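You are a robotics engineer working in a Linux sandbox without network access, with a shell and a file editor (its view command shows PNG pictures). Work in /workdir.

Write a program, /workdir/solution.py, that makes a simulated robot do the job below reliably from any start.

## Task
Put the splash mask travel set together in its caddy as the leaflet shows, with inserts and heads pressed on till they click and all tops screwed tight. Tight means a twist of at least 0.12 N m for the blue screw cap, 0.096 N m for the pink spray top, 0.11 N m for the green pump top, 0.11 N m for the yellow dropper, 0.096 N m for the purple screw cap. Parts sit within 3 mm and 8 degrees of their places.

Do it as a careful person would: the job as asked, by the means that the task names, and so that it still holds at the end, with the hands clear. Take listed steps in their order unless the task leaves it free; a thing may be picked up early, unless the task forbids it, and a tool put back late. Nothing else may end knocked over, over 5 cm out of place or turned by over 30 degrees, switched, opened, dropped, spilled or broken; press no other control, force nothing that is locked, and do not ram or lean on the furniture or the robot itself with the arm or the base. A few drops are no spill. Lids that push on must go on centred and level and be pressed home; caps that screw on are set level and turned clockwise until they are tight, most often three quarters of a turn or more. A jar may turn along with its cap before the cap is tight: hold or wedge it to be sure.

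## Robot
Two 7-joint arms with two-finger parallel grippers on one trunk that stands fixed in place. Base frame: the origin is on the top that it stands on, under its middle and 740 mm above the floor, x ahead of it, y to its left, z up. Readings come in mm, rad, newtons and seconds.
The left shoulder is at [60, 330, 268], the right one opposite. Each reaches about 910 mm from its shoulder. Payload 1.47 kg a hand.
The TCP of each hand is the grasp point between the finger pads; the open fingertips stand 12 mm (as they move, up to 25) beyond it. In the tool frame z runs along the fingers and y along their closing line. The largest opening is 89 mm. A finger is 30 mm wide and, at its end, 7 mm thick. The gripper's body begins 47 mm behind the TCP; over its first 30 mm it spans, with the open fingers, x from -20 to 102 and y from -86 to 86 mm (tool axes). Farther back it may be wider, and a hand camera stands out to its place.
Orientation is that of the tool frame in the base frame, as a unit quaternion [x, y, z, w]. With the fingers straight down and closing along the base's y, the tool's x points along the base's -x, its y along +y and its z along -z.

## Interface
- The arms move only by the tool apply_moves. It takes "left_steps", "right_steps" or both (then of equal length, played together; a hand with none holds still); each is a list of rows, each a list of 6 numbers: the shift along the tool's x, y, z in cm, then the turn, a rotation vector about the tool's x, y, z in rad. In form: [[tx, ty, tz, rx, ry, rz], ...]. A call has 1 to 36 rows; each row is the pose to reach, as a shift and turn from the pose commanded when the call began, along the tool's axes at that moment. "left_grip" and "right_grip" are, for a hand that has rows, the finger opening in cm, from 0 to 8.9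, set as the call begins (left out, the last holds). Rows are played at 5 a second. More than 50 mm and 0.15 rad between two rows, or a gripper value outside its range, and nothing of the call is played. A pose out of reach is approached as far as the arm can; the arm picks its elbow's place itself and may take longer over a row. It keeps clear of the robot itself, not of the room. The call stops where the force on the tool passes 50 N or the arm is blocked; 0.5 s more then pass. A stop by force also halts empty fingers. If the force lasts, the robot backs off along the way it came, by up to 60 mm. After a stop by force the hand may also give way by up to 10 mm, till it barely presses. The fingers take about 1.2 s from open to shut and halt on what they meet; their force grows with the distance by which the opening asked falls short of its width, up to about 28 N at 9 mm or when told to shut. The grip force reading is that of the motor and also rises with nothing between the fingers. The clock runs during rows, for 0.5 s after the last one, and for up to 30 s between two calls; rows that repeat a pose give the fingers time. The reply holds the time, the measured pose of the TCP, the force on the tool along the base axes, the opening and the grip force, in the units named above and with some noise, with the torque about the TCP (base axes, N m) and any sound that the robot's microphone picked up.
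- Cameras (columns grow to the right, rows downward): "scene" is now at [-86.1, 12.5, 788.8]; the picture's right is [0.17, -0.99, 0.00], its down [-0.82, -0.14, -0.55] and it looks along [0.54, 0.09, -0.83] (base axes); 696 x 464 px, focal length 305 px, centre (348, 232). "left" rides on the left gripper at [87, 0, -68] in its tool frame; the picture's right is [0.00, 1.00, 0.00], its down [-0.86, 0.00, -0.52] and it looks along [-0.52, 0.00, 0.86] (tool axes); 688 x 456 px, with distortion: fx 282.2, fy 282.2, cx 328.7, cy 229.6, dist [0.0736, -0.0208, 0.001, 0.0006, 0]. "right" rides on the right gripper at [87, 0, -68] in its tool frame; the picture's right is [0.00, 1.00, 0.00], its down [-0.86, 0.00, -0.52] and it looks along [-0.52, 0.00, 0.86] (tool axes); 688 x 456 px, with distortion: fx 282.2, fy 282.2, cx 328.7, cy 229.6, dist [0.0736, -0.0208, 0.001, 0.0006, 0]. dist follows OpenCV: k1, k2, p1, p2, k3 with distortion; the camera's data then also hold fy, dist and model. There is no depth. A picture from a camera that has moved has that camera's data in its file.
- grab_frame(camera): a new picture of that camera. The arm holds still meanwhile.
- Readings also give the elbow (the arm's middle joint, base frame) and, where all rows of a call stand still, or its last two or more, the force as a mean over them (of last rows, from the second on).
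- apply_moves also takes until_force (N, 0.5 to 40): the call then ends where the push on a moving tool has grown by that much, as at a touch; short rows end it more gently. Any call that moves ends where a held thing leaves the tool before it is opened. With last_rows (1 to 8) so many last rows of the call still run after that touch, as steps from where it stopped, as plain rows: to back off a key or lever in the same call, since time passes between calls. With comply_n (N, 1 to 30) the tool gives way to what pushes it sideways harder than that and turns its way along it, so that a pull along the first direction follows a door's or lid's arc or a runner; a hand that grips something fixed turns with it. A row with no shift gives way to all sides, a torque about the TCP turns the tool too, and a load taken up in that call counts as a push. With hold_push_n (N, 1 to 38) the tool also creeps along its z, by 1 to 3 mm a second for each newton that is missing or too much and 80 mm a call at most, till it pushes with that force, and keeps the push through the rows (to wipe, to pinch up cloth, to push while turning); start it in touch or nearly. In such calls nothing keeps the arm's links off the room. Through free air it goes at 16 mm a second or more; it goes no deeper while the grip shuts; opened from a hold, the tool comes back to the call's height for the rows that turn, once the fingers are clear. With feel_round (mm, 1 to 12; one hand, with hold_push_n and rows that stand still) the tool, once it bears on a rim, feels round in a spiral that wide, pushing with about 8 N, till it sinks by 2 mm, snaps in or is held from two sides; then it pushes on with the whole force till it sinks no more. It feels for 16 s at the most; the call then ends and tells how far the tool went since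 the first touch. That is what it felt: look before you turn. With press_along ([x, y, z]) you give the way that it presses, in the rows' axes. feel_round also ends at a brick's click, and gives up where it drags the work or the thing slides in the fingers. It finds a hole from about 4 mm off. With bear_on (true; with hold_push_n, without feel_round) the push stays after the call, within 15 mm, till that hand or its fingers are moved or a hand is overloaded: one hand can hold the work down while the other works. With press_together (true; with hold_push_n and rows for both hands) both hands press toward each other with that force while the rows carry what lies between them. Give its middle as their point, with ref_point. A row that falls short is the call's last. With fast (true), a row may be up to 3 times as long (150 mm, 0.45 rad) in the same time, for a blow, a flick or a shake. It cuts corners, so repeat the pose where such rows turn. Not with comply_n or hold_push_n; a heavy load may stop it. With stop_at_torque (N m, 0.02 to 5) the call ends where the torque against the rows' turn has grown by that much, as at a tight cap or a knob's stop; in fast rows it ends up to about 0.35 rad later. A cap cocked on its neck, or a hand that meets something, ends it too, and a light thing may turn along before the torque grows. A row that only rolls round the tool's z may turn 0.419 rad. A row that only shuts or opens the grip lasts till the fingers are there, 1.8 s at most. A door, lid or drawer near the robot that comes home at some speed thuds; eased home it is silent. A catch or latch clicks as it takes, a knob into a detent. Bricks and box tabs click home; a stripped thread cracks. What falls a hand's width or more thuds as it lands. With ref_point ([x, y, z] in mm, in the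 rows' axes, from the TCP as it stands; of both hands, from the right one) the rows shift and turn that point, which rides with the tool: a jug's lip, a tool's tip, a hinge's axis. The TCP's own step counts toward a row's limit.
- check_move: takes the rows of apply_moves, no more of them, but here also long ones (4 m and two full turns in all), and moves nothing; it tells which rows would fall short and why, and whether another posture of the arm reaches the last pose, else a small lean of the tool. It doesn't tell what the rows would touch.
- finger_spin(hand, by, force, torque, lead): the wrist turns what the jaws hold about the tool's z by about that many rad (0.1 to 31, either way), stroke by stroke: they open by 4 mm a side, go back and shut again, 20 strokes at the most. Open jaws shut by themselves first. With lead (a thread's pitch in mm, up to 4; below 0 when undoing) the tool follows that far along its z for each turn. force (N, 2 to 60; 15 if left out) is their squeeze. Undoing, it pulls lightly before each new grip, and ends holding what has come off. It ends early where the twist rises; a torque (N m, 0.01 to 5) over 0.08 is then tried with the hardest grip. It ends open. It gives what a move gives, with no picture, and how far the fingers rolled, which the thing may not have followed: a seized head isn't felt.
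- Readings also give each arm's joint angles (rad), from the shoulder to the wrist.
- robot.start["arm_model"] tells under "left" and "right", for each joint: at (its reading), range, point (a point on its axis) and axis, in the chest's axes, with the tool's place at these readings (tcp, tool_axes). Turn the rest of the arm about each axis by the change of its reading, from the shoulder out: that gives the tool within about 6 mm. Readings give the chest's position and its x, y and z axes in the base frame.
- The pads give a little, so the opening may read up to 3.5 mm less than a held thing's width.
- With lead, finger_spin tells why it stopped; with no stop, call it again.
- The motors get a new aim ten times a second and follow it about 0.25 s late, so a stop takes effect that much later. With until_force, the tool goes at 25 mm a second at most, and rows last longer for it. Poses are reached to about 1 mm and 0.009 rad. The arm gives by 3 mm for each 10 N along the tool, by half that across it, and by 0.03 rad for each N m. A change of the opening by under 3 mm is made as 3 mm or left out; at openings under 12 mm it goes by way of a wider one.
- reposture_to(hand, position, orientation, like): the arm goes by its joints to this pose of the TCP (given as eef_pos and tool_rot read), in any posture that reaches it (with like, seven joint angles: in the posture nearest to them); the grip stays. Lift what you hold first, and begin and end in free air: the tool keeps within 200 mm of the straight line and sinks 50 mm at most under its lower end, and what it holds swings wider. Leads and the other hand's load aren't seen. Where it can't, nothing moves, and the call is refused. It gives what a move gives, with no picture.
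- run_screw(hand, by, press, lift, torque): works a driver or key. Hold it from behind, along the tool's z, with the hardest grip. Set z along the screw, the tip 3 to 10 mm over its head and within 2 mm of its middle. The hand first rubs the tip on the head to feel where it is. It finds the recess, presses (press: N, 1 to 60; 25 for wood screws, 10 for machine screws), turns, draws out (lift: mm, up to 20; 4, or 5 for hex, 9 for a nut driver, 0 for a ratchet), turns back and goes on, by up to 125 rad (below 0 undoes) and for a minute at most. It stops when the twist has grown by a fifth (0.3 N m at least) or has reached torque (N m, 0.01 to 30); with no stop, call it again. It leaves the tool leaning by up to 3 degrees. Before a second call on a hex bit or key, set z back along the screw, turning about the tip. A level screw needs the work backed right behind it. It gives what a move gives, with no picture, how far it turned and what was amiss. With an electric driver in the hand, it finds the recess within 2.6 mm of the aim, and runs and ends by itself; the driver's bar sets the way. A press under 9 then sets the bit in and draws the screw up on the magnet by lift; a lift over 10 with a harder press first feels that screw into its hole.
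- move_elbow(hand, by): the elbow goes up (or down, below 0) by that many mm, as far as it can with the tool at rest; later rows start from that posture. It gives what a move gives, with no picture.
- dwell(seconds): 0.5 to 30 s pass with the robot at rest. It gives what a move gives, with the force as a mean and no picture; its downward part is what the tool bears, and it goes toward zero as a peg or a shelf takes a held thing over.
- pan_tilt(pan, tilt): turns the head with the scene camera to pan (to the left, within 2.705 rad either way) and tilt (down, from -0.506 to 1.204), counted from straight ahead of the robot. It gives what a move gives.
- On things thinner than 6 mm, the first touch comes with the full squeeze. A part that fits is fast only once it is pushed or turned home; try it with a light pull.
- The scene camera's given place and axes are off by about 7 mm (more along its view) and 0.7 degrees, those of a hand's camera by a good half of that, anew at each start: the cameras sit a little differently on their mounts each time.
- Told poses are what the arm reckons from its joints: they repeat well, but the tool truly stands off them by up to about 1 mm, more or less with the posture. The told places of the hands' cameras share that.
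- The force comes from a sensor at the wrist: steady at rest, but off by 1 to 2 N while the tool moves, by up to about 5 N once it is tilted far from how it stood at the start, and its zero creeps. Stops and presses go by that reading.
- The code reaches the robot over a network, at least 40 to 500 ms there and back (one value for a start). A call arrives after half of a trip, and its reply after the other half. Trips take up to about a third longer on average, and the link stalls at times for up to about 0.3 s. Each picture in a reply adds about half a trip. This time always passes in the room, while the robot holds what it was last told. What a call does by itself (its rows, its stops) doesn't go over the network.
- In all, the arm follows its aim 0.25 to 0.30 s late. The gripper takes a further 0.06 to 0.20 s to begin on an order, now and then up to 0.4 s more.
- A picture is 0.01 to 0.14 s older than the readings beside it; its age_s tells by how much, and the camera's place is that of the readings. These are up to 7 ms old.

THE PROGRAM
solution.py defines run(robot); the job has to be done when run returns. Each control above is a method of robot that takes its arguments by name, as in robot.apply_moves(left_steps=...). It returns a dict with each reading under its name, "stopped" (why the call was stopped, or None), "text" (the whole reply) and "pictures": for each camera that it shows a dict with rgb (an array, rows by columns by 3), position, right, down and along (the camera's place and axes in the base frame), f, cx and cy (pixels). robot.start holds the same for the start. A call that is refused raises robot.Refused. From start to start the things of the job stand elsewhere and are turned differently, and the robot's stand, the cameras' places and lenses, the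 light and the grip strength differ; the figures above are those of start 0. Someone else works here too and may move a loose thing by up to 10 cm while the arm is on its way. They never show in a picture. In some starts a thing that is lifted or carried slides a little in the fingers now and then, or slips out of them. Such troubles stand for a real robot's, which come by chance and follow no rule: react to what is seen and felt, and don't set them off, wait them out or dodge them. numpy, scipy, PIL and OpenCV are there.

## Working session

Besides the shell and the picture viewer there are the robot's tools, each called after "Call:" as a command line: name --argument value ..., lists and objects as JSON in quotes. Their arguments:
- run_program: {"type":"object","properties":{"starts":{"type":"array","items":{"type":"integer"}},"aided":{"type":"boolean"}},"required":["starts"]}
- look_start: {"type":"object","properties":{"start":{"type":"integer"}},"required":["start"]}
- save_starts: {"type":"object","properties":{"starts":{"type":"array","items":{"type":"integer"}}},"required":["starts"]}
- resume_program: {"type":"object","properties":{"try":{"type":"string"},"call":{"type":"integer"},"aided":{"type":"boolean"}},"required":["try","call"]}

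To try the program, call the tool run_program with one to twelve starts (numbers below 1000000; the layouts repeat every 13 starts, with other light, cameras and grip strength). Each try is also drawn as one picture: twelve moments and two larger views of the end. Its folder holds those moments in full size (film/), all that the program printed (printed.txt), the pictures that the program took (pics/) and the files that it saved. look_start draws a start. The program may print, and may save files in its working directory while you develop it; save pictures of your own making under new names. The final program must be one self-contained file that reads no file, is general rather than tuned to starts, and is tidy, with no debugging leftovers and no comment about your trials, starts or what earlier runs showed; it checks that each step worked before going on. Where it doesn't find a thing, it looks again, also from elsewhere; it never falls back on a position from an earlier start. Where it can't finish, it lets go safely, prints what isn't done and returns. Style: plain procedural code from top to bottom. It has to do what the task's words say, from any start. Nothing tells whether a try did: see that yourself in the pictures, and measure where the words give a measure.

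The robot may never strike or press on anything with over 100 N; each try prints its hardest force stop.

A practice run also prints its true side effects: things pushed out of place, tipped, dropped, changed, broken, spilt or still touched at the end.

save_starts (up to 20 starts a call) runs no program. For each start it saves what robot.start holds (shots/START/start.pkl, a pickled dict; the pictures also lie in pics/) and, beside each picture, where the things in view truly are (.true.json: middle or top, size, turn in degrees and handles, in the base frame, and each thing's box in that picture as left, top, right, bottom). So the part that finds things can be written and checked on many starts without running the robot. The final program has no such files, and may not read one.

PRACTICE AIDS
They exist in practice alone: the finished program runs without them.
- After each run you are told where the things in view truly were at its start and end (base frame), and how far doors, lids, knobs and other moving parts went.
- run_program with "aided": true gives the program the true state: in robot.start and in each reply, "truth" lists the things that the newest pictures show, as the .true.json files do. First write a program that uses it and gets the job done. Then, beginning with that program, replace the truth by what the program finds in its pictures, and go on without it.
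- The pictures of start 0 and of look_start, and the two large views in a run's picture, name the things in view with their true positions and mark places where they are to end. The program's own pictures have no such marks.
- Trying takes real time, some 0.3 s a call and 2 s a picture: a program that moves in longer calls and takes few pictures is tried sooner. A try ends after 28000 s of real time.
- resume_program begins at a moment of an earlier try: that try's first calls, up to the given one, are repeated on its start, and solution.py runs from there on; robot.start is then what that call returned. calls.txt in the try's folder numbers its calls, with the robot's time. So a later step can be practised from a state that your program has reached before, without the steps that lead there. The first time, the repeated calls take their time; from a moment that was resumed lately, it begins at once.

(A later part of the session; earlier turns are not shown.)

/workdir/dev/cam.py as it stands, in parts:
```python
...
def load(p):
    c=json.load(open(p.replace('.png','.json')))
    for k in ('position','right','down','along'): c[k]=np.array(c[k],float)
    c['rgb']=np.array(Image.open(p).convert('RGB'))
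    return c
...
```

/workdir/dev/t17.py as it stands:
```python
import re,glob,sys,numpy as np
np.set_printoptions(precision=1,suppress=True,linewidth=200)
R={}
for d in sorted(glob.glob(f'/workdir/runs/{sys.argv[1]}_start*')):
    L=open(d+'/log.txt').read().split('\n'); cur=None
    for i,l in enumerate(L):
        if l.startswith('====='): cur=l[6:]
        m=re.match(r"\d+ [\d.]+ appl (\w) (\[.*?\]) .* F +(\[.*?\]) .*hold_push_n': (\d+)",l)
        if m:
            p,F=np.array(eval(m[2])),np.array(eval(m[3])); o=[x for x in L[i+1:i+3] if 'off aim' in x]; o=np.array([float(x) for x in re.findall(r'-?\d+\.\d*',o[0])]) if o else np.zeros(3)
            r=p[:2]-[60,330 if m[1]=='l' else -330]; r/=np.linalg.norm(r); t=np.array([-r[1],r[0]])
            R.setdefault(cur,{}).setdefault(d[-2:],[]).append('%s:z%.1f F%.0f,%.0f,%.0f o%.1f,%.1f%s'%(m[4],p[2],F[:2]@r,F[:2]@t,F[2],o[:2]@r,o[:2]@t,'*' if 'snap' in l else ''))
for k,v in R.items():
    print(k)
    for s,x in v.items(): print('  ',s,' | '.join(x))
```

```bash
cd /workdir && cat src/z_dev.py && cat dev/x_inject.py && cat dev/rec.py && cat dev/t15.py && cat dev/ev.py && ls dev runs
```

```text
# ================================================================ development only
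import time as _time, traceback as _tb, warnings as _w; _w.filterwarnings('ignore', message='Gimbal')
np.set_printoptions(precision=2, suppress=True, linewidth=200)
_L = open('log.txt', 'w'); _S = dict(n=0, T={}, held=None, off=None, hand=None, ev=[])
_NAMES = {'green bottle':'green travel bottle','pink bottle':'pink travel bottle','blue bottle':'blue travel bottle','purple bottle':'purple travel bottle','yellow bottle':'yellow travel bottle',
 'yellow wiper':'yellow dropper wiper','blue reducer':'blue flow reducer','pink hood':'pink spray hood','spatula':'cream spatula','funnel':'small funnel'}
def _log(*a): print(*a, file=_L, flush=True)
def _ev(*a): _log('EV', *a)
def _see(r):
    last = LINK['readings']
    for t in r.get('truth', []):
        n = t['name']; c = np.array(t['centre']); o = _S['T'].get(n)
        if n == _S['held']:
            h = _S['hand']; R = Rotation.from_quat(last[h+'_tool_rot']); off = R.inv().apply(c-np.array(last[h+'_eef_pos']))
            if _S['off'] is None: _log('   held', n, off, 'tilt', t['tilt'], 'yaw', t['yaw'])
            if _S['off'] is not None and (np.linalg.norm((off-_S['off'][0])*[.6,.6,1]) > 3.2 or abs(t['tilt']-_S['off'][1]) > 5):
                _ev('SLID', _S['n'], last['time'], n, _S['off'], '->', off, 'tilt', t['tilt'], 'at', c, 'op', last[h+'_opening']); _S['off'] = None
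            if _S['off'] is None: _S['off'] = (off, t['tilt'])
        elif o is not None and (np.linalg.norm(c-o['centre']) > 4.5 or abs(t['tilt']-o['tilt']) > 3):
            _ev('MOVED', _S['n'], last['time'], n, o['centre'], '->', c, 'yaw', t['yaw'], 'tilt', t['tilt'], 'L', last['left_eef_pos'], 'R', last['right_eef_pos'])
        _S['T'][n] = t
_call = call
def call(control, **a):
    try: r = _call(control, **a)
    except Exception as e: _ev('REFUSED', control, a, e); raise
    _S['n'] += 1
    if 'left_eef_pos' in r:
        h = a.get('hand') or ('left' if 'left_steps' in a else 'right')
        opt = {k: v for k, v in a.items() if k not in ('left_steps', 'right_steps', 'hand', 'like', 'orientation', 'position')}
        ex = [l[-75:] for l in r['text'].split('\n') if not l.startswith(('time','left_','right_','chest','head','truth')) and 'joints allow' not in l and 'stops so far' not in l]
        R = Rotation.from_quat(r[h+'_tool_rot'])
        _log(_S['n'], r['time'], control[:4], h[0], r[h+'_eef_pos'], 'yaw%.1f' % (yaw_of(R)-180), 'F', r[h+'_force'], 'Tz', r[h+'_torque'][2], 'op', r[h+'_opening'], 'j1 %.2f' % r[h+'_joint angles'][0], 'ex %.0f' % r[h+'_elbow'][0], opt or '', ex or '')
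        if control == 'reposture_to': _log('      J', h, r[h+'_joint angles'])
        if a.get(h+'_grip') == 0 and _S.get('cur'): _S.update(held=_NAMES.get(_S['cur'], _S['cur']), hand=h)
    else: _log(_S['n'], 'PIC', a)
    _see(r)
    if 'left_eef_pos' in r and (a.get(h+'_grip', 0) > 0 or 'left the tool' in r['text']): _S.update(held=None, off=None)
    return r
def _wrap(fn, show):
    f = globals()[fn]
    def g(*a, **k):
        t = _time.process_time(); r = f(*a, **k); _log('  >', fn, show(a, r), 'cpu%.1f' % (_time.process_time()-t)); return r
    globals()[fn] = g
def _tr(): 
    t = _S['T'].get(_NAMES.get(_S.get('cur'), _S.get('cur'))); return (t['centre'], t['yaw'], t['tilt']) if t else ''
_rv = lambda R: None if R is None else R.as_rotvec(degrees=True)
_wrap('find_caddy', lambda a, r: r)
_wrap('fit_caddy', lambda a, r: (r, MOUNT[a[0][0]['hand']]))
_wrap('search', lambda a, r: (a[1]['colour'], a[1]['width'], round(r[0], 2), r[1], _rv(r[2])))
_wrap('locate', lambda a, r: (r, _mid(a[1], *WHERE[a[1]]), _rv(WHERE[a[1]][1]), 'true', _tr()))
_g = lambda g: g and (g[0], g[1].as_euler('ZYZ', degrees=True).round(), round(g[2], 1))
_wrap('choose_grip', lambda a, r: (_g(r), 'lean %.0f' % (180-tilt_of(grip_pose(a[1], r)[1])), 'room %.1f' % clearance(np.vstack([obstacles(a[1]), LEAFLET]), *grip_pose(a[1], r), r[2]+14)))
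_wrap('choose_take', lambda a, r: _g(r))
_wrap('close_on', lambda a, r: _g(r))
_wrap('hand_over', lambda a, r: (r[0], by_the_top(r[1])))
_wrap('put_down', lambda a, r: '')
_wrap('look_again', lambda a, r: (r, WHERE.get(a[0]) and (WHERE[a[0]][0], round(tilt_of(WHERE[a[0]][1])))))
_wrap('candidates', lambda a, r: r[:4].tolist() if len(a[2]) > 1 else '')
def _mid(n, pl, at):
    P = surface(PARTS[n]); return pl + at.apply((P.min(0)+P.max(0))/2)
_wrap('fit_any_way', lambda a, r: (round(r[0], 2), _mid(_S['cur'], r[1], r[2]), 'tilt %.0f' % tilt_of(r[2]), 'axis', r[2].apply(Z), 'true', _tr()))
_wrap('lower', lambda a, r: r)
_wrap('advance', lambda a, r: round(r, 1))
_wrap('pick', lambda a, r: (a[1], r is not None))
_wrap('fit_part', lambda a, r: (a[1], r))
_pl = play
def play(hand, *a, **k):
    r = _pl(hand, *a, **k); e = pose(hand)[0]-AIM[hand][0]
    if np.abs(e).max() > 0.9: _log('      off aim', e)
    return r
_bm = best_match
def best_match(views, *a):
    r = _bm(views, *a)
    if len(views) == 1: _log('  > match', round(r[0], 2), r[1], _rv(r[2]))
    return r
_dp = do_part
def do_part(name):
    _S['cur'] = name; _log('=====', name); return _dp(name)
_run = run
def run(robot):
    LINK['readings'] = robot.start; _see(robot.start)
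    try: _run(robot)
    except Exception: _log(_tb.format_exc()); print(_tb.format_exc()[-600:])
# development only: lets go of parts in mid carry to exercise the recovery
_R = dict(done=set(), miss={}); _P = dict(bottle=0.25, other=0.4)
_carry = carry
def carry(hand, position, tool):
    name = _S['cur']
    if 'rng' not in _R: _R['rng'] = np.random.default_rng(int(abs(CADDY['left'][0])*1e5) % 100000)
    rng = _R['rng']
    if name in _R['done']: return _carry(hand, position, tool)
    _R['done'].add(name)
    if rng.random() > _P['bottle' if 'bottle' in name else 'other']: return _carry(hand, position, tool)
    rise(hand, position[2]); a = AIM[hand][0].copy(); b = np.array(position); n = np.linalg.norm(b-a); d = (b-a)/n
    s = rng.uniform(0, n-60); move(hand, a+d*s)
    move(hand, a+d*min(s+rng.choice([20, 80]), n), opening=PARTS[name]['width']+12)
    call('dwell', seconds=1.5); _pl(hand, [STILL], 0); _S.update(held=None, off=None)
    _log('EV DROP', name, 'at', (a+d*s).round())
class _GiveUp(Exception): pass
_la = look_again
def look_again(name):
    r = _la(name)
    if not r:
        _R['miss'][name] = _R['miss'].get(name, 0)+1
        if _R['miss'][name] >= 2: raise _GiveUp
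    return r
_dp2 = do_part; _BAD = []
def do_part(name):
    c = {'white pump head': 'green'}.get(name, PARTS[name]['colour'])
    if any(PARTS[b]['colour'] == c and ('bottle' in b or PARTS[name]['how'] == 'press') for b in _BAD):
        _BAD.append(name); return True
    try: ok = _dp2(name)
    except _GiveUp: ok = False
    t = _S['T'].get(_NAMES.get(name, name)); _log('EV RESULT', name, ok, t and (t['centre'], t['tilt']))
    if not ok: _BAD.append(name); print('failed', name)
    return True
import sys,re,glob
only=len(sys.argv)>2
def nums(s): return [float(x) for x in re.findall(r'-?\d+\.?\d*',s.replace('float64',''))]
for d in sorted(glob.glob(f'/workdir/runs/{sys.argv[1]}_start*')):
    L=open(d+'/log.txt').read().split('\n'); out=[]; n=0
    for l in L:
        m=re.match(r'(\d+) ',l)
        if m: n=m[1]
        if l.startswith('====='): out=[]
        elif 'EV DROP' in l: out.append('DROP@'+n)
        elif '> fit_any_way' in l:
            v=nums(l.split('cpu')[0]); t=v[8:]
            out.append('fit%s(%.2f %s t%d'%(n,v[0],'%d,%d,%d'%tuple(v[1:4]),v[4])+(' e%.0f T%d)'%(sum((a-b)**2 for a,b in zip(v[1:4],t))**.5,t[4]) if t else ')'))
        elif '> look_again (False' in l: out.append('NOTFOUND')
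        elif '> pick' in l: out.append('pick'+('+' if 'True' in l else '-'))
        elif '> hand_over' in l: out.append('ho'+('+' if 'True' in l else '-'))
        elif '> fit_part' in l: out.append('FIT'+('+' if 'True' in l else '-'))
        elif 'leant' in l: out.append('LEANT@'+n)
        elif 'REFUSED' in l: out.append('REFUSED@'+n)
        elif 'Traceback' in l: out.append('CRASH')
        elif 'EV RESULT' in l and out!=['pick+','FIT+']:
            if out[:3:2]==['pick+','FIT-'] : out=[out[1]]+out[3:]
            print(d[-2:],re.sub(r'\.0\b','',l[10:]),'|',' '.join(out))
import os; os.chdir('/tmp')
import pickle,sys
sys.path.insert(0,'/workdir/dev')
for f in 'a_head b_vision c_motion d_job'.split(): exec(open(f'/workdir/src/{f}.py').read())
np.set_printoptions(precision=2,suppress=True,linewidth=170)
TRUE={'green bottle':(503,-220),'pink bottle':(383,-280),'blue bottle':(503,-150),'purple bottle':(383,-210),'yellow bottle':(383,-140),'purple ball insert':(405,326),'yellow wiper':(405,274),'blue reducer':(405,222),
'green pump top':(341,274),'pink spray top':(341,222),'purple screw cap':(508,270),'yellow dropper':(341,326),'blue screw cap':(508,210),'white pump head':(514.75,390),'pink hood':(508,330),'spatula':(407,382),'funnel':(341,382)}
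st=pickle.load(open('/workdir/shots/5/start.pkl','rb'))
class R: start=st
LINK.update(robot=R,readings=dict(st))
def setup(dy=0):
    WHERE.clear(); FIXTURES.clear(); caddy=np.array([443,40+dy,0.]); CADDY.update(left=caddy,right=caddy)
    FIXTURES.append(on_caddy(caddy, rounded_box(*CADDY_HALF, CADDY_CORNER)[0], CADDY_TOP))
    for n,p in PARTS.items():
        WHERE[n]=np.array([TRUE[n][0],TRUE[n][1]+dy,p['rest']]),turn(Z*{'spatula':90,'white pump head':-90}.get(n,0))
        if p['rest']>8: FIXTURES.append(on_caddy([*WHERE[n][0][:2],0], rounded_box(31,31,3)[0], RACK_TOP))
    for h in SIDE: AIM[h]=(np.zeros(3),down(180))
if __name__=='__main__':
    setup()
    for n,p in PARTS.items():
        h=nearer_hand(WHERE[n][0]); g=choose_grip(h,n); pos,t=grip_pose(n,g); AIM[h]=pos,t; f=fitting_tool(h,n,g); goal=seated(h,n)[0]
        print('%-19s'%n,h,'take %.0f room %.1f'%((yaw_of(t)+180)%360,clearance(np.vstack([obstacles(n),LEAFLET]),pos,t,g[2]+14)),'fit %.0f room %.1f'%((yaw_of(f)+180)%360,clearance(obstacles(n),goal+tcp_over(p),f,g[2]+8)), sorted({round(x[2],1) for x in low_grips(p)}))
        WHERE[n]=goal,turn(Z*p.get('heading',0)); AIM[h]=goal,f
    # handover postures
    for giver in SIDE:
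        taker=OTHER[giver]; n='blue screw cap'; part=PARTS[n]
        for grip in low_grips(part)[:8]:
            tips,grasp,width=grip
            levels = [turn(X * SIDE[giver] * 90) * turn(Z * SIDE[giver] * roll) for roll in (-90, 90)]
            tool=min(levels, key=lambda tool: round(tilt_of(tool * grasp.inv()))); position=MEETING + Y * SIDE[giver] * 20
            LINK['readings'][giver+'_eef_pos']=position; LINK['readings'][giver+'_tool_rot']=tool.as_quat()
            att=tool*grasp.inv(); WHERE[n]=position + tool.apply(Z) * fingertip(width) - att.apply(tips), att
            take=choose_take(taker,n,grip); p,t=grip_pose(n,take,100)
            print(giver,'pitch %.0f'%(180-tilt_of(grasp)),'cam',tool.apply(X)[2].round(),posture(giver,position,tool),'| taker x',t.apply(X),p.round(),posture(taker,p-t.apply(40*X),t))
import sys,re,glob
for d in sorted(glob.glob(f'/workdir/runs/{sys.argv[1]}_start*')):
    L=open(d+'/log.txt').read().split('\n'); print('##',d.split('/')[-1], 'minj1',min(float(m[1]) for l in L if (m:=re.search(r'j1 (\S+)',l))))
    cur=None; n={}; last=''
    for i,l in enumerate(L):
        if l.startswith('====='): cur=l[6:]
        if '> advance' in l: n[cur]=n.get(cur,0)+1
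        if re.match(r'\d+ [\d.]+ ',l): last=l
        if l.startswith('EV'):
            if 'SLID' in l and 'hold_push' in last: continue
            print('  ',cur,'|',re.sub(r'array|\s+(?=\s)|\.0\b','',l)[3:150])
        elif re.search(r'leant|left the tool|blocked|thud|crack|Traceback|lower False|, None\)|False\)',l) and 'search' not in l: print('  ',cur,'|',l[:50],l[50:][-110:])
    print('   descends',{k:v for k,v in n.items() if v!=3})
dev:
a.png
a0.png
a1.png
b.png
ba.py
base.py
c1.py
cal.pkl
cam.py
e1.py
e2.py
e3.py
e4.py
e5.py
e6.py
e7.py
ev.py
f.sh
fallen.pkl
mont.py
ortho.py
rec.py
scenes0.png
scenes12.png
scenes4.png
scenes8.png
t1.py
t10.py
t11.py
t12.py
t13.py
t14.py
t15.py
t16.py
t17.py
t18.py
t19.py
t2.py
t20.py
t21.py
t22.py
t3.py
t4.py
t5.py
t6.py
t7.py
t8.py
t9.py
v1.py
x.npy
x_drop.py
x_head.py
x_inject.py

runs:
002_start1
003_start0
004_start0
005_start0
006_start0
007_start0
008_start0
009_start0
010_start1
010_start2
010_start3
010_start4
010_start5
010_start7
011_start1
011_start2
011_start4
012_start4
013_start13
013_start14
013_start15
013_start16
013_start17
013_start18
013_start19
013_start20
014_start21
014_start22
014_start23
014_start24
014_start25
014_start27
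015_start3
015_start4
015_start5
016_start4
017_start5
018_start28
018_start29
018_start30
018_start31
018_start32
018_start33
018_start34
018_start35
019_start36
019_start37
019_start38
019_start39
019_start40
019_start41
```

```bash
cd /workdir && python3 dev/t17.py 019 | tail -40; python3 dev/rec.py 019 | cut -c1-260
```

```text
purple ball insert
   36 15:z109.2 F-4,-0,14 o3.3,0.3*
   38 15:z108.6 F-1,0,14 o3.8,-0.8*
   39 15:z106.4 F-4,0,15 o2.5,-0.2*
   40 15:z106.6 F-5,0,15 o3.3,0.4*
yellow wiper
   36 15:z108.5 F-2,0,14 o3.4,0.0*
   38 15:z108.3 F-2,-1,14 o2.9,0.4*
blue reducer
   36 15:z135.3 F-2,0,15 o3.7,-0.5 | 22:z141.0 F-4,-0,22 o5.1,0.2*
   37 15:z135.2 F-0,0,15 o3.4,-0.1 | 22:z140.3 F-2,-1,21 o4.8,0.2*
   38 15:z133.6 F-2,-1,14 o3.1,0.1*
   39 15:z132.7 F-2,-0,14 o3.2,0.3*
   40 15:z134.7 F-1,1,14 o3.0,-0.3 | 22:z140.2 F-3,1,21 o4.2,0.1*
   41 15:z132.7 F-2,-0,14 o3.1,0.2*
white pump head
   36 15:z147.0 F-1,1,15 o3.3,0.6*
   37 15:z146.5 F-2,-0,14 o3.0,-0.5*
   38 15:z146.3 F-2,-2,15 o3.2,-0.4*
   39 15:z146.5 F-1,1,16 o2.9,0.5*
pink hood
   36 15:z140.5 F-3,-0,15 o2.6,0.4*
   37 15:z141.5 F-2,-1,16 o3.6,-0.5*
   38 15:z141.2 F-3,-0,15 o3.0,0.8*
   39 15:z140.9 F-4,1,16 o3.3,0.3*
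   41 15:z141.2 F-3,-0,15 o2.5,0.4*
36 purple ball insert True ([475, 28, 85], 0) | DROP@150 fit190(0.78 363,169,18 t89 e1 T90) pick- fit240(0.79 362,169,17 t87 e1 T90) pick- fit290(0.80 363,169,17 t86 e1 T90) pick+ REFUSED@302 ho+ FIT+
36 green pump top True ([412, 89, 82], 0) | DROP@388 fit428(0.76 386,140,50 t62 e1 T63) pick+ REFUSED@441 REFUSED@453 ho- fit499(0.67 491,295,22 t86 e1 T89) pick+ REFUSED@511 ho+ FIT+
36 pink spray top True ([412, 27, 84], 0) | DROP@561 fit601(0.63 499,172,29 t111 e1 T110) pick- fit648(0.62 499,172,28 t109 e1 T110) pick- fit695(0.58 499,173,29 t110 e1 T110) pick- fit742(0.61 499,172,28 t110 e1 T110) pick- fit789(0.58 499,172,29 t110 e1 T110
36 blue screw cap False ([458, 222, 24], 90) | DROP@912 fit952(0.71 457,221,24 t89 e1 T90) pick- fit999(0.71 457,221,24 t89 e1 T90) pick- fit1046(0.71 457,221,24 t89 e1 T90) pick- fit1093(0.69 457,221,24 t90 e1 T90) pick- fit1140(0.71 457,221,24 t90 e1 T90) pi
37 blue bottle True ([411, -35, 62], 0) | DROP@92 fit132(0.23 459,-19,56 t89 e15 T90) fit140(0.30 442,-21,55 t164 e28 T90) fit148(0.34 459,-19,57 t90 e15 T90) pick+ REFUSED@161 ho- fit220(0.43 503,-261,24 t90 e0 T90) pick+ REFUSED@232 ho+ FIT- fit353(0.36 480,
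37 purple bottle False ([484, -97, 25], 90) | DROP@387 fit427(0.61 484,-96,25 t91 e0 T90) pick- fit477(0.60 484,-96,24 t91 e0 T90) pick- fit527(0.59 484,-96,24 t92 e0 T90) pick- fit577(0.60 484,-96,25 t92 e0 T90) pick- fit627(0.63 484,-96,25 t91 e0 T90) pick-
37 yellow wiper False ([396, 183, 17], 68) | DROP@672 fit712(0.47 395,182,14 t22 e2 T68) pick- fit759(0.48 396,183,17 t59 e1 T68) pick- fit806(0.48 396,182,14 t22 e2 T68) pick- fit853(0.47 396,182,14 t17 e2 T68) pick- fit900(0.50 396,183,16 t54 e1 T68) pick-
37 green pump top True ([412, 89, 82], 0) | DROP@949 fit989(0.76 360,284,77 t87 e1 T90) pick+ ho+ FIT+
37 blue screw cap True ([412, -35, 108], 0) | DROP@1113 fit1153(0.75 470,117,53 t2 e1 T0) pick+ FIT+
37 funnel False ([443, 182, 20], 70) | DROP@1261 fit1301(0.32 471,19,24 t21 e165 T70) fit1311(0.17 420,216,67 t65 e63 T70) fit1319(0.34 396,125,29 t18 e74 T70) pick- fit1366(0.34 473,20,27 t22 e165 T70) pick- fit1413(0.27 480,16,26 t40 e170 T70) fit1423(0.16 4
38 green bottle True ([412, 89, 59], 0) | DROP@53 fit93(0.56 471,-119,51 t0 e1 T0) pick+ FIT+
38 purple ball insert True ([474, 28, 85], 0) | DROP@206 fit246(0.87 490,319,18 t115 e1 T113) pick+ REFUSED@258 ho+ FIT+
38 yellow dropper True ([474, -35, 78], 0) | DROP@432 fit472(0.84 503,298,22 t89 e1 T90) pick+ REFUSED@484 REFUSED@485 LEANT@486 LEANT@492 ho+ FIT- fit617(0.66 344,-261,22 t90 e0 T90) pick+ ho+ FIT+
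38 funnel False ([423, 201, 89], 0) | DROP@775 fit815(0.28 414,192,92 t39 e13 T0) fit825(0.14 435,-569,113 t42 e771 T0) fit835(0.14 303,140,117 t67 e137 T0) fit843(0.23 496,91,77 t45 e132 T0) NOTFOUND fit883(0.28 422,202,95 t5 e6 T0) fit891(0.13 315,141,127 t4
39 yellow bottle True ([474, -35, 49], 0) | pick- fit165(0.71 324,-105,41 t0 e1 T0) pick+ FIT+
39 yellow wiper False ([496, 1, 50], 90) | DROP@220 fit260(0.89 496,2,50 t87 e1 T90) pick- fit310(0.83 496,0,50 t88 e0 T90) pick- fit357(0.87 495,0,50 t87 e1 T90) pick- fit407(0.84 496,0,50 t87 e1 T90) pick- fit454(0.86 495,0,50 t88 e1 T90) pick-
39 pink spray top True ([412, 27, 84], 0) | DROP@532 fit572(0.78 295,26,21 t90 e0 T90) pick+ REFUSED@585 ho- fit644(0.69 354,-260,22 t90 e0 T90) pick+ ho+ FIT+
39 purple screw cap True ([474, 27, 85], 0) | DROP@704 fit744(0.76 486,108,56 t0 e1 T0) pick+ FIT+
40 green bottle True ([412, -12, 59], 0) | DROP@52 fit92(0.65 419,-45,83 t0 e1 T0) pick+ FIT+
40 pink bottle False ([426, -234, 25], 90) | DROP@128 fit168(0.36 396,-225,41 t62 e35 T90) pick- fit215(0.41 399,-226,45 t54 e34 T90) pick- fit262(0.38 398,-225,43 t58 e34 T90) pick- fit309(0.42 397,-226,44 t57 e35 T90) pick- fit356(0.41 397,-225,41 t61 e34 T9
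40 yellow wiper False ([420, 81, 16], 180) | DROP@466 fit506(0.69 420,80,15 t174 e1 T180) pick- fit553(0.59 420,81,10 t10 e6 T180) pick- fit600(0.69 419,80,16 t176 e1 T180) pick- fit647(0.69 420,80,16 t173 e1 T180) pick- fit694(0.66 420,80,16 t172 e1 T180) pic
40 green pump top False ([302, 170, 43], 145) | DROP@743 fit783(0.62 301,169,44 t148 e2 T145) pick- fit830(0.63 301,169,44 t147 e1 T145) pick- fit877(0.63 301,169,43 t148 e1 T145) pick- fit924(0.63 301,169,44 t147 e1 T145) pick- fit971(0.62 301,169,44 t147 e1 
40 purple screw cap True ([474, -73, 85], 0) | DROP@993 fit1033(0.83 484,-13,56 t0 e1 T0) pick+ FIT+
40 blue screw cap True ([412, -135, 108], 0) | pick- fit1140(0.78 554,65,21 t2 e1 T0) pick+ FIT+
40 funnel True ([474, -11, 45], 0) | DROP@1204 fit1244(0.27 424,-217,25 t24 e465 T0) fit1254(0.34 358,237,99 t1 e10 T0) pick+ FIT+
41 pink bottle True ([412, 27, 59], 0) | DROP@72 fit112(0.41 457,-29,57 t89 e14 T90) pick+ ho+ FIT- fit245(0.51 478,298,51 t180 e1 T180) pick+ ho+ FIT+
41 yellow bottle False ([496, -104, 25], 90) | DROP@333 fit373(0.64 495,-103,25 t90 e1 T90) pick- fit423(0.65 495,-103,25 t90 e1 T90) pick- fit473(0.65 495,-103,25 t90 e1 T90) pick- fit523(0.65 495,-104,25 t90 e1 T90) pick- fit573(0.65 495,-103,25 t90 e1 T90) 
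41 purple ball insert False ([505, 297, 17], 133) | DROP@599 fit639(0.89 504,296,17 t134 e1 T133) pick- fit686(0.89 504,295,17 t134 e1 T133) pick- fit733(0.88 505,295,17 t137 e1 T133) pick- fit779(0.90 504,295,17 t137 e1 T133) pick- fit825(0.91 504,296,17 t134
41 purple screw cap True ([474, 27, 85], 0) | pick- fit959(0.71 507,267,24 t1 e2 T0) pick- fit1008(0.74 507,264,24 t0 e2 T0) pick+ DROP@1023 FIT- fit1063(0.82 480,175,25 t179 e1 T180) pick+ ho+ FIT+
41 white pump head False ([515, 390, 17], 0) | pick- fit1187(0.57 494,-104,37 t74 e495 T0) pick- fit1234(0.49 498,-110,43 t37 e502 T0) pick- fit1281(0.48 498,-109,43 t38 e501 T0) pick- fit1328(0.52 498,-109,42 t41 e501 T0) LEANT@1331 pick- fit1375(0.50 498,-11
41 funnel False ([392, 220, 71], 56) | DROP@1437 fit1477(0.25 474,-36,19 t11 e272 T56) fit1485(0.22 501,-79,19 t18 e320 T56) fit1493(0.17 501,-109,25 t36 e347 T56) fit1503(0.35 398,121,24 t29 e107 T56) pick- fit1550(0.27 470,-34,23 t11 e271 T56) fit1558(0.18 5
```

View /workdir/start0/pics/000_scene.png

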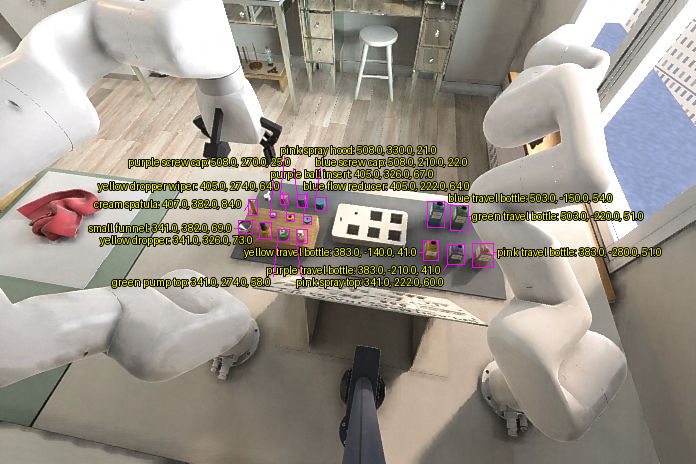

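```bash
cd /workdir && grep -h REFUSED runs/019_*/log.txt | sed -E 's/([0-9]\.[0-9]{2})[0-9]+/\1/g' | cut -c1-420 | head -12; echo; python3 - <<'E'
import json
t=json.load(open('/workdir/shots/5/pics/000_scene.true.json')) if __import__('os').path.exists('/workdir/shots/5/pics/000_scene.true.json') else None
print(type(t))
L=t if isinstance(t,list) else t.get('things',t)
for x in L:
    if any(k in x['name'] for k in ('caddy','rack','leaflet','hood','mat')): print(x)
print([x['name'] for x in L])
E
grep -h "EV MOVED" runs/01[3489]_*/log.txt | grep -i -E "caddy|rack" | head
```

```text
EV REFUSED reposture_to {'hand': 'left', 'position': [430.0, 20.0, 270.0], 'orientation': [0.5, -0.49, 0.5, 0.50], 'like': [1.09, 0.06, -0.91, 2.46, 1.74, 1.49, -2.50]} it found no way there; nothing moved
EV REFUSED reposture_to {'hand': 'right', 'position': [430.39, 18.91, 434.35], 'orientation': [0.69, 0.69, -0.13, 0.13], 'like': [1.12, 0.76, -0.92, 0.42, 0.30, 2.29, -1.05]} it found no way there; nothing moved
EV REFUSED reposture_to {'hand': 'left', 'position': [430.0, 0.0, 270.0], 'orientation': [-1.0, 6.12e-17, 6.12e-17, 3.74e-33], 'like': [1.12, 0.06, -0.41, 1.84, 0.02, 1.23, 0.70]} it found no way there; nothing moved
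EV REFUSED reposture_to {'hand': 'left', 'position': [430.0, 20.0, 270.0], 'orientation': [0.5, -0.49, 0.5, 0.50], 'like': [1.09, 0.06, -0.91, 2.46, 1.74, 1.49, -2.50]} it found no way there; nothing moved
EV REFUSED reposture_to {'hand': 'left', 'position': [430.2, -18.59, 435.87], 'orientation': [0.69, -0.69, -0.13, -0.13], 'like': [1.12, 0.76, -0.90, 0.42, 0.29, 2.29, -1.05]} it found no way there; nothing moved
EV REFUSED reposture_to {'hand': 'right', 'position': [430.0, -20.0, 270.0], 'orientation': [-0.5, -0.49, -0.5, 0.50], 'like': [1.09, 0.06, -0.91, 2.46, 1.74, 1.50, -2.50]} it found no way there; nothing moved
EV REFUSED reposture_to {'hand': 'left', 'position': [430.0, 20.0, 270.0], 'orientation': [0.5, -0.49, 0.5, 0.50], 'like': [1.09, 0.06, -0.91, 2.46, 1.74, 1.49, -2.50]} it found no way there; nothing moved
EV REFUSED reposture_to {'hand': 'left', 'position': [430.0, 20.0, 270.0], 'orientation': [0.5, -0.49, 0.5, 0.50], 'like': [1.09, 0.06, -0.91, 2.46, 1.74, 1.49, -2.50]} it found no way there; nothing moved
EV REFUSED reposture_to {'hand': 'right', 'position': [314.47, 60.16, 400.14], 'orientation': [-0.16, 0.89, -0.18, 0.37], 'like': [1.39, -0.11, 0.00, 1.88, -0.86, 1.50, -1.99]} it found no way there; nothing moved
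EV REFUSED reposture_to {'hand': 'left', 'position': [429.96, -19.93, 438.56], 'orientation': [0.69, -0.69, -0.13, -0.13], 'like': [1.11, 0.75, -0.85, 0.41, 0.25, 2.29, -1.04]} it found no way there; nothing moved

<class 'dict'>
{'name': 'pink spray hood', 'centre': [508.0, 330.0, 21.0], 'size': [23.0, 23.0, 26.0], 'yaw': 90.0, 'tilt': 0, 'foot_top_z': [8.0, 34.0], 'box': [273, 199, 283, 210]}
['blue travel bottle', 'pink travel bottle', 'green travel bottle', 'yellow travel bottle', 'purple travel bottle', 'small funnel', 'cream spatula', 'blue flow reducer', 'yellow dropper wiper', 'purple ball insert', 'blue screw cap', 'pink spray top', 'green pump top', 'yellow dropper', 'purple screw cap', 'pink spray hood']
```

```bash
cd /workdir && python3 - <<'E'
import glob,re,numpy as np
np.set_printoptions(precision=2,suppress=True,linewidth=170)
for run in ('018','019'):
    J=[]
    for f in glob.glob(f'runs/{run}_*/log.txt'):
        for l in open(f):
            if l.startswith('      J'): J.append([float(x) for x in re.findall(r'-?\d+\.?\d*',l)])
    if J: J=np.array(J); print(run,len(J),J.min(0),J.max(0),np.percentile(J[:,1],[50,90,95,99]))
E
grep -h -B1 -A1 leant runs/019_*/log.txt | cut -c1-230 | head -40; python3 -c "
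import pickle,numpy as np
st=pickle.load(open('/workdir/shots/5/start.pkl','rb')); print(np.round(st['arm_model']['left']['range'],2).tolist())"
```

```text
018 583 [ 0.65 -1.51 -1.1   1.32 -0.81  0.84 -2.61] [ 1.31  0.61 -0.13  2.93  1.75  1.71  2.64] [-0.36  0.21  0.31  0.44]
019 2670 [ 0.53 -1.51 -1.52  0.68 -1.15  0.03 -2.69] [ 1.35  1.2  -0.14  2.95  1.75  2.13  2.71] [-0.32  0.12  0.25  0.46]
EV REFUSED reposture_to {'hand': 'right', 'position': [314.47412303836455, 60.16895525205257, 400.14634746056674], 'orientation': [-0.16502201117314974, 0.8930633068230251, -0.18156243052620927, 0.3771481799718883], 'like': [1.392
486 947.6 appl r [354.3, -157.5, 338.9] yaw-255.6 F [0.2, -0.5, -0.2] Tz 0.01 op 88.5 j1 0.52 ex -117  ['the right upper arm leant on something, up to 66 N', 'hardest press of base, trunk or arm so far: 65 N', 'upper arm on someth
487 PIC {'camera': 'right'}
--
  > locate (np.True_, array([397.7 ,  12.82, 277.57]), array([  61.48,  -37.1 , -141.63]), 'true', ([397.0, 12.0, 278.0], -125.0, 50)) cpu0.0
492 960.8 appl r [354.0, -9.6, 314.6] yaw-288.9 F [0.2, -0.7, -0.5] Tz 0.05 op 43.3 j1 0.09 ex -113  ['the right upper arm leant on something, up to 39 N', 'hardest press of base, trunk or arm so far: 65 N', 'upper arm on somethin
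493 963.6 appl r [378.0, 19.9, 293.5] yaw-288.9 F [0.0, -0.7, -0.2] Tz 0.06 op 43.3 j1 -0.22 ex -114 {'until_force': 8} ['hardest press of base, trunk or arm so far: 65 N']
--
  > choose_grip ((array([ -0.57,  -6.18, -12.51]), array([-45., 112.,   0.]), np.float64(18.0)), 'lean 28', 'room 7.9') cpu0.1
1331 2439.1 repo r [606.1, -106.8, 205.7] yaw-161.3 F [-0.8, -0.7, 4.0] Tz -0.06 op 88.7 j1 0.71 ex 300  ['the right upper arm leant on something, up to 56 N', 'hardest press of base, trunk or arm so far: 55 N', 'upper arm on some
      J right [0.714, 1.162, -1.34, 0.703, 1.157, 2.131, -0.272]
[[-3.05, 3.05], [-2.02, 2.06], [-3.05, 3.05], [-0.05, 3.16], [-3.05, 3.05], [-1.66, 3.11], [-3.05, 3.05]]
```

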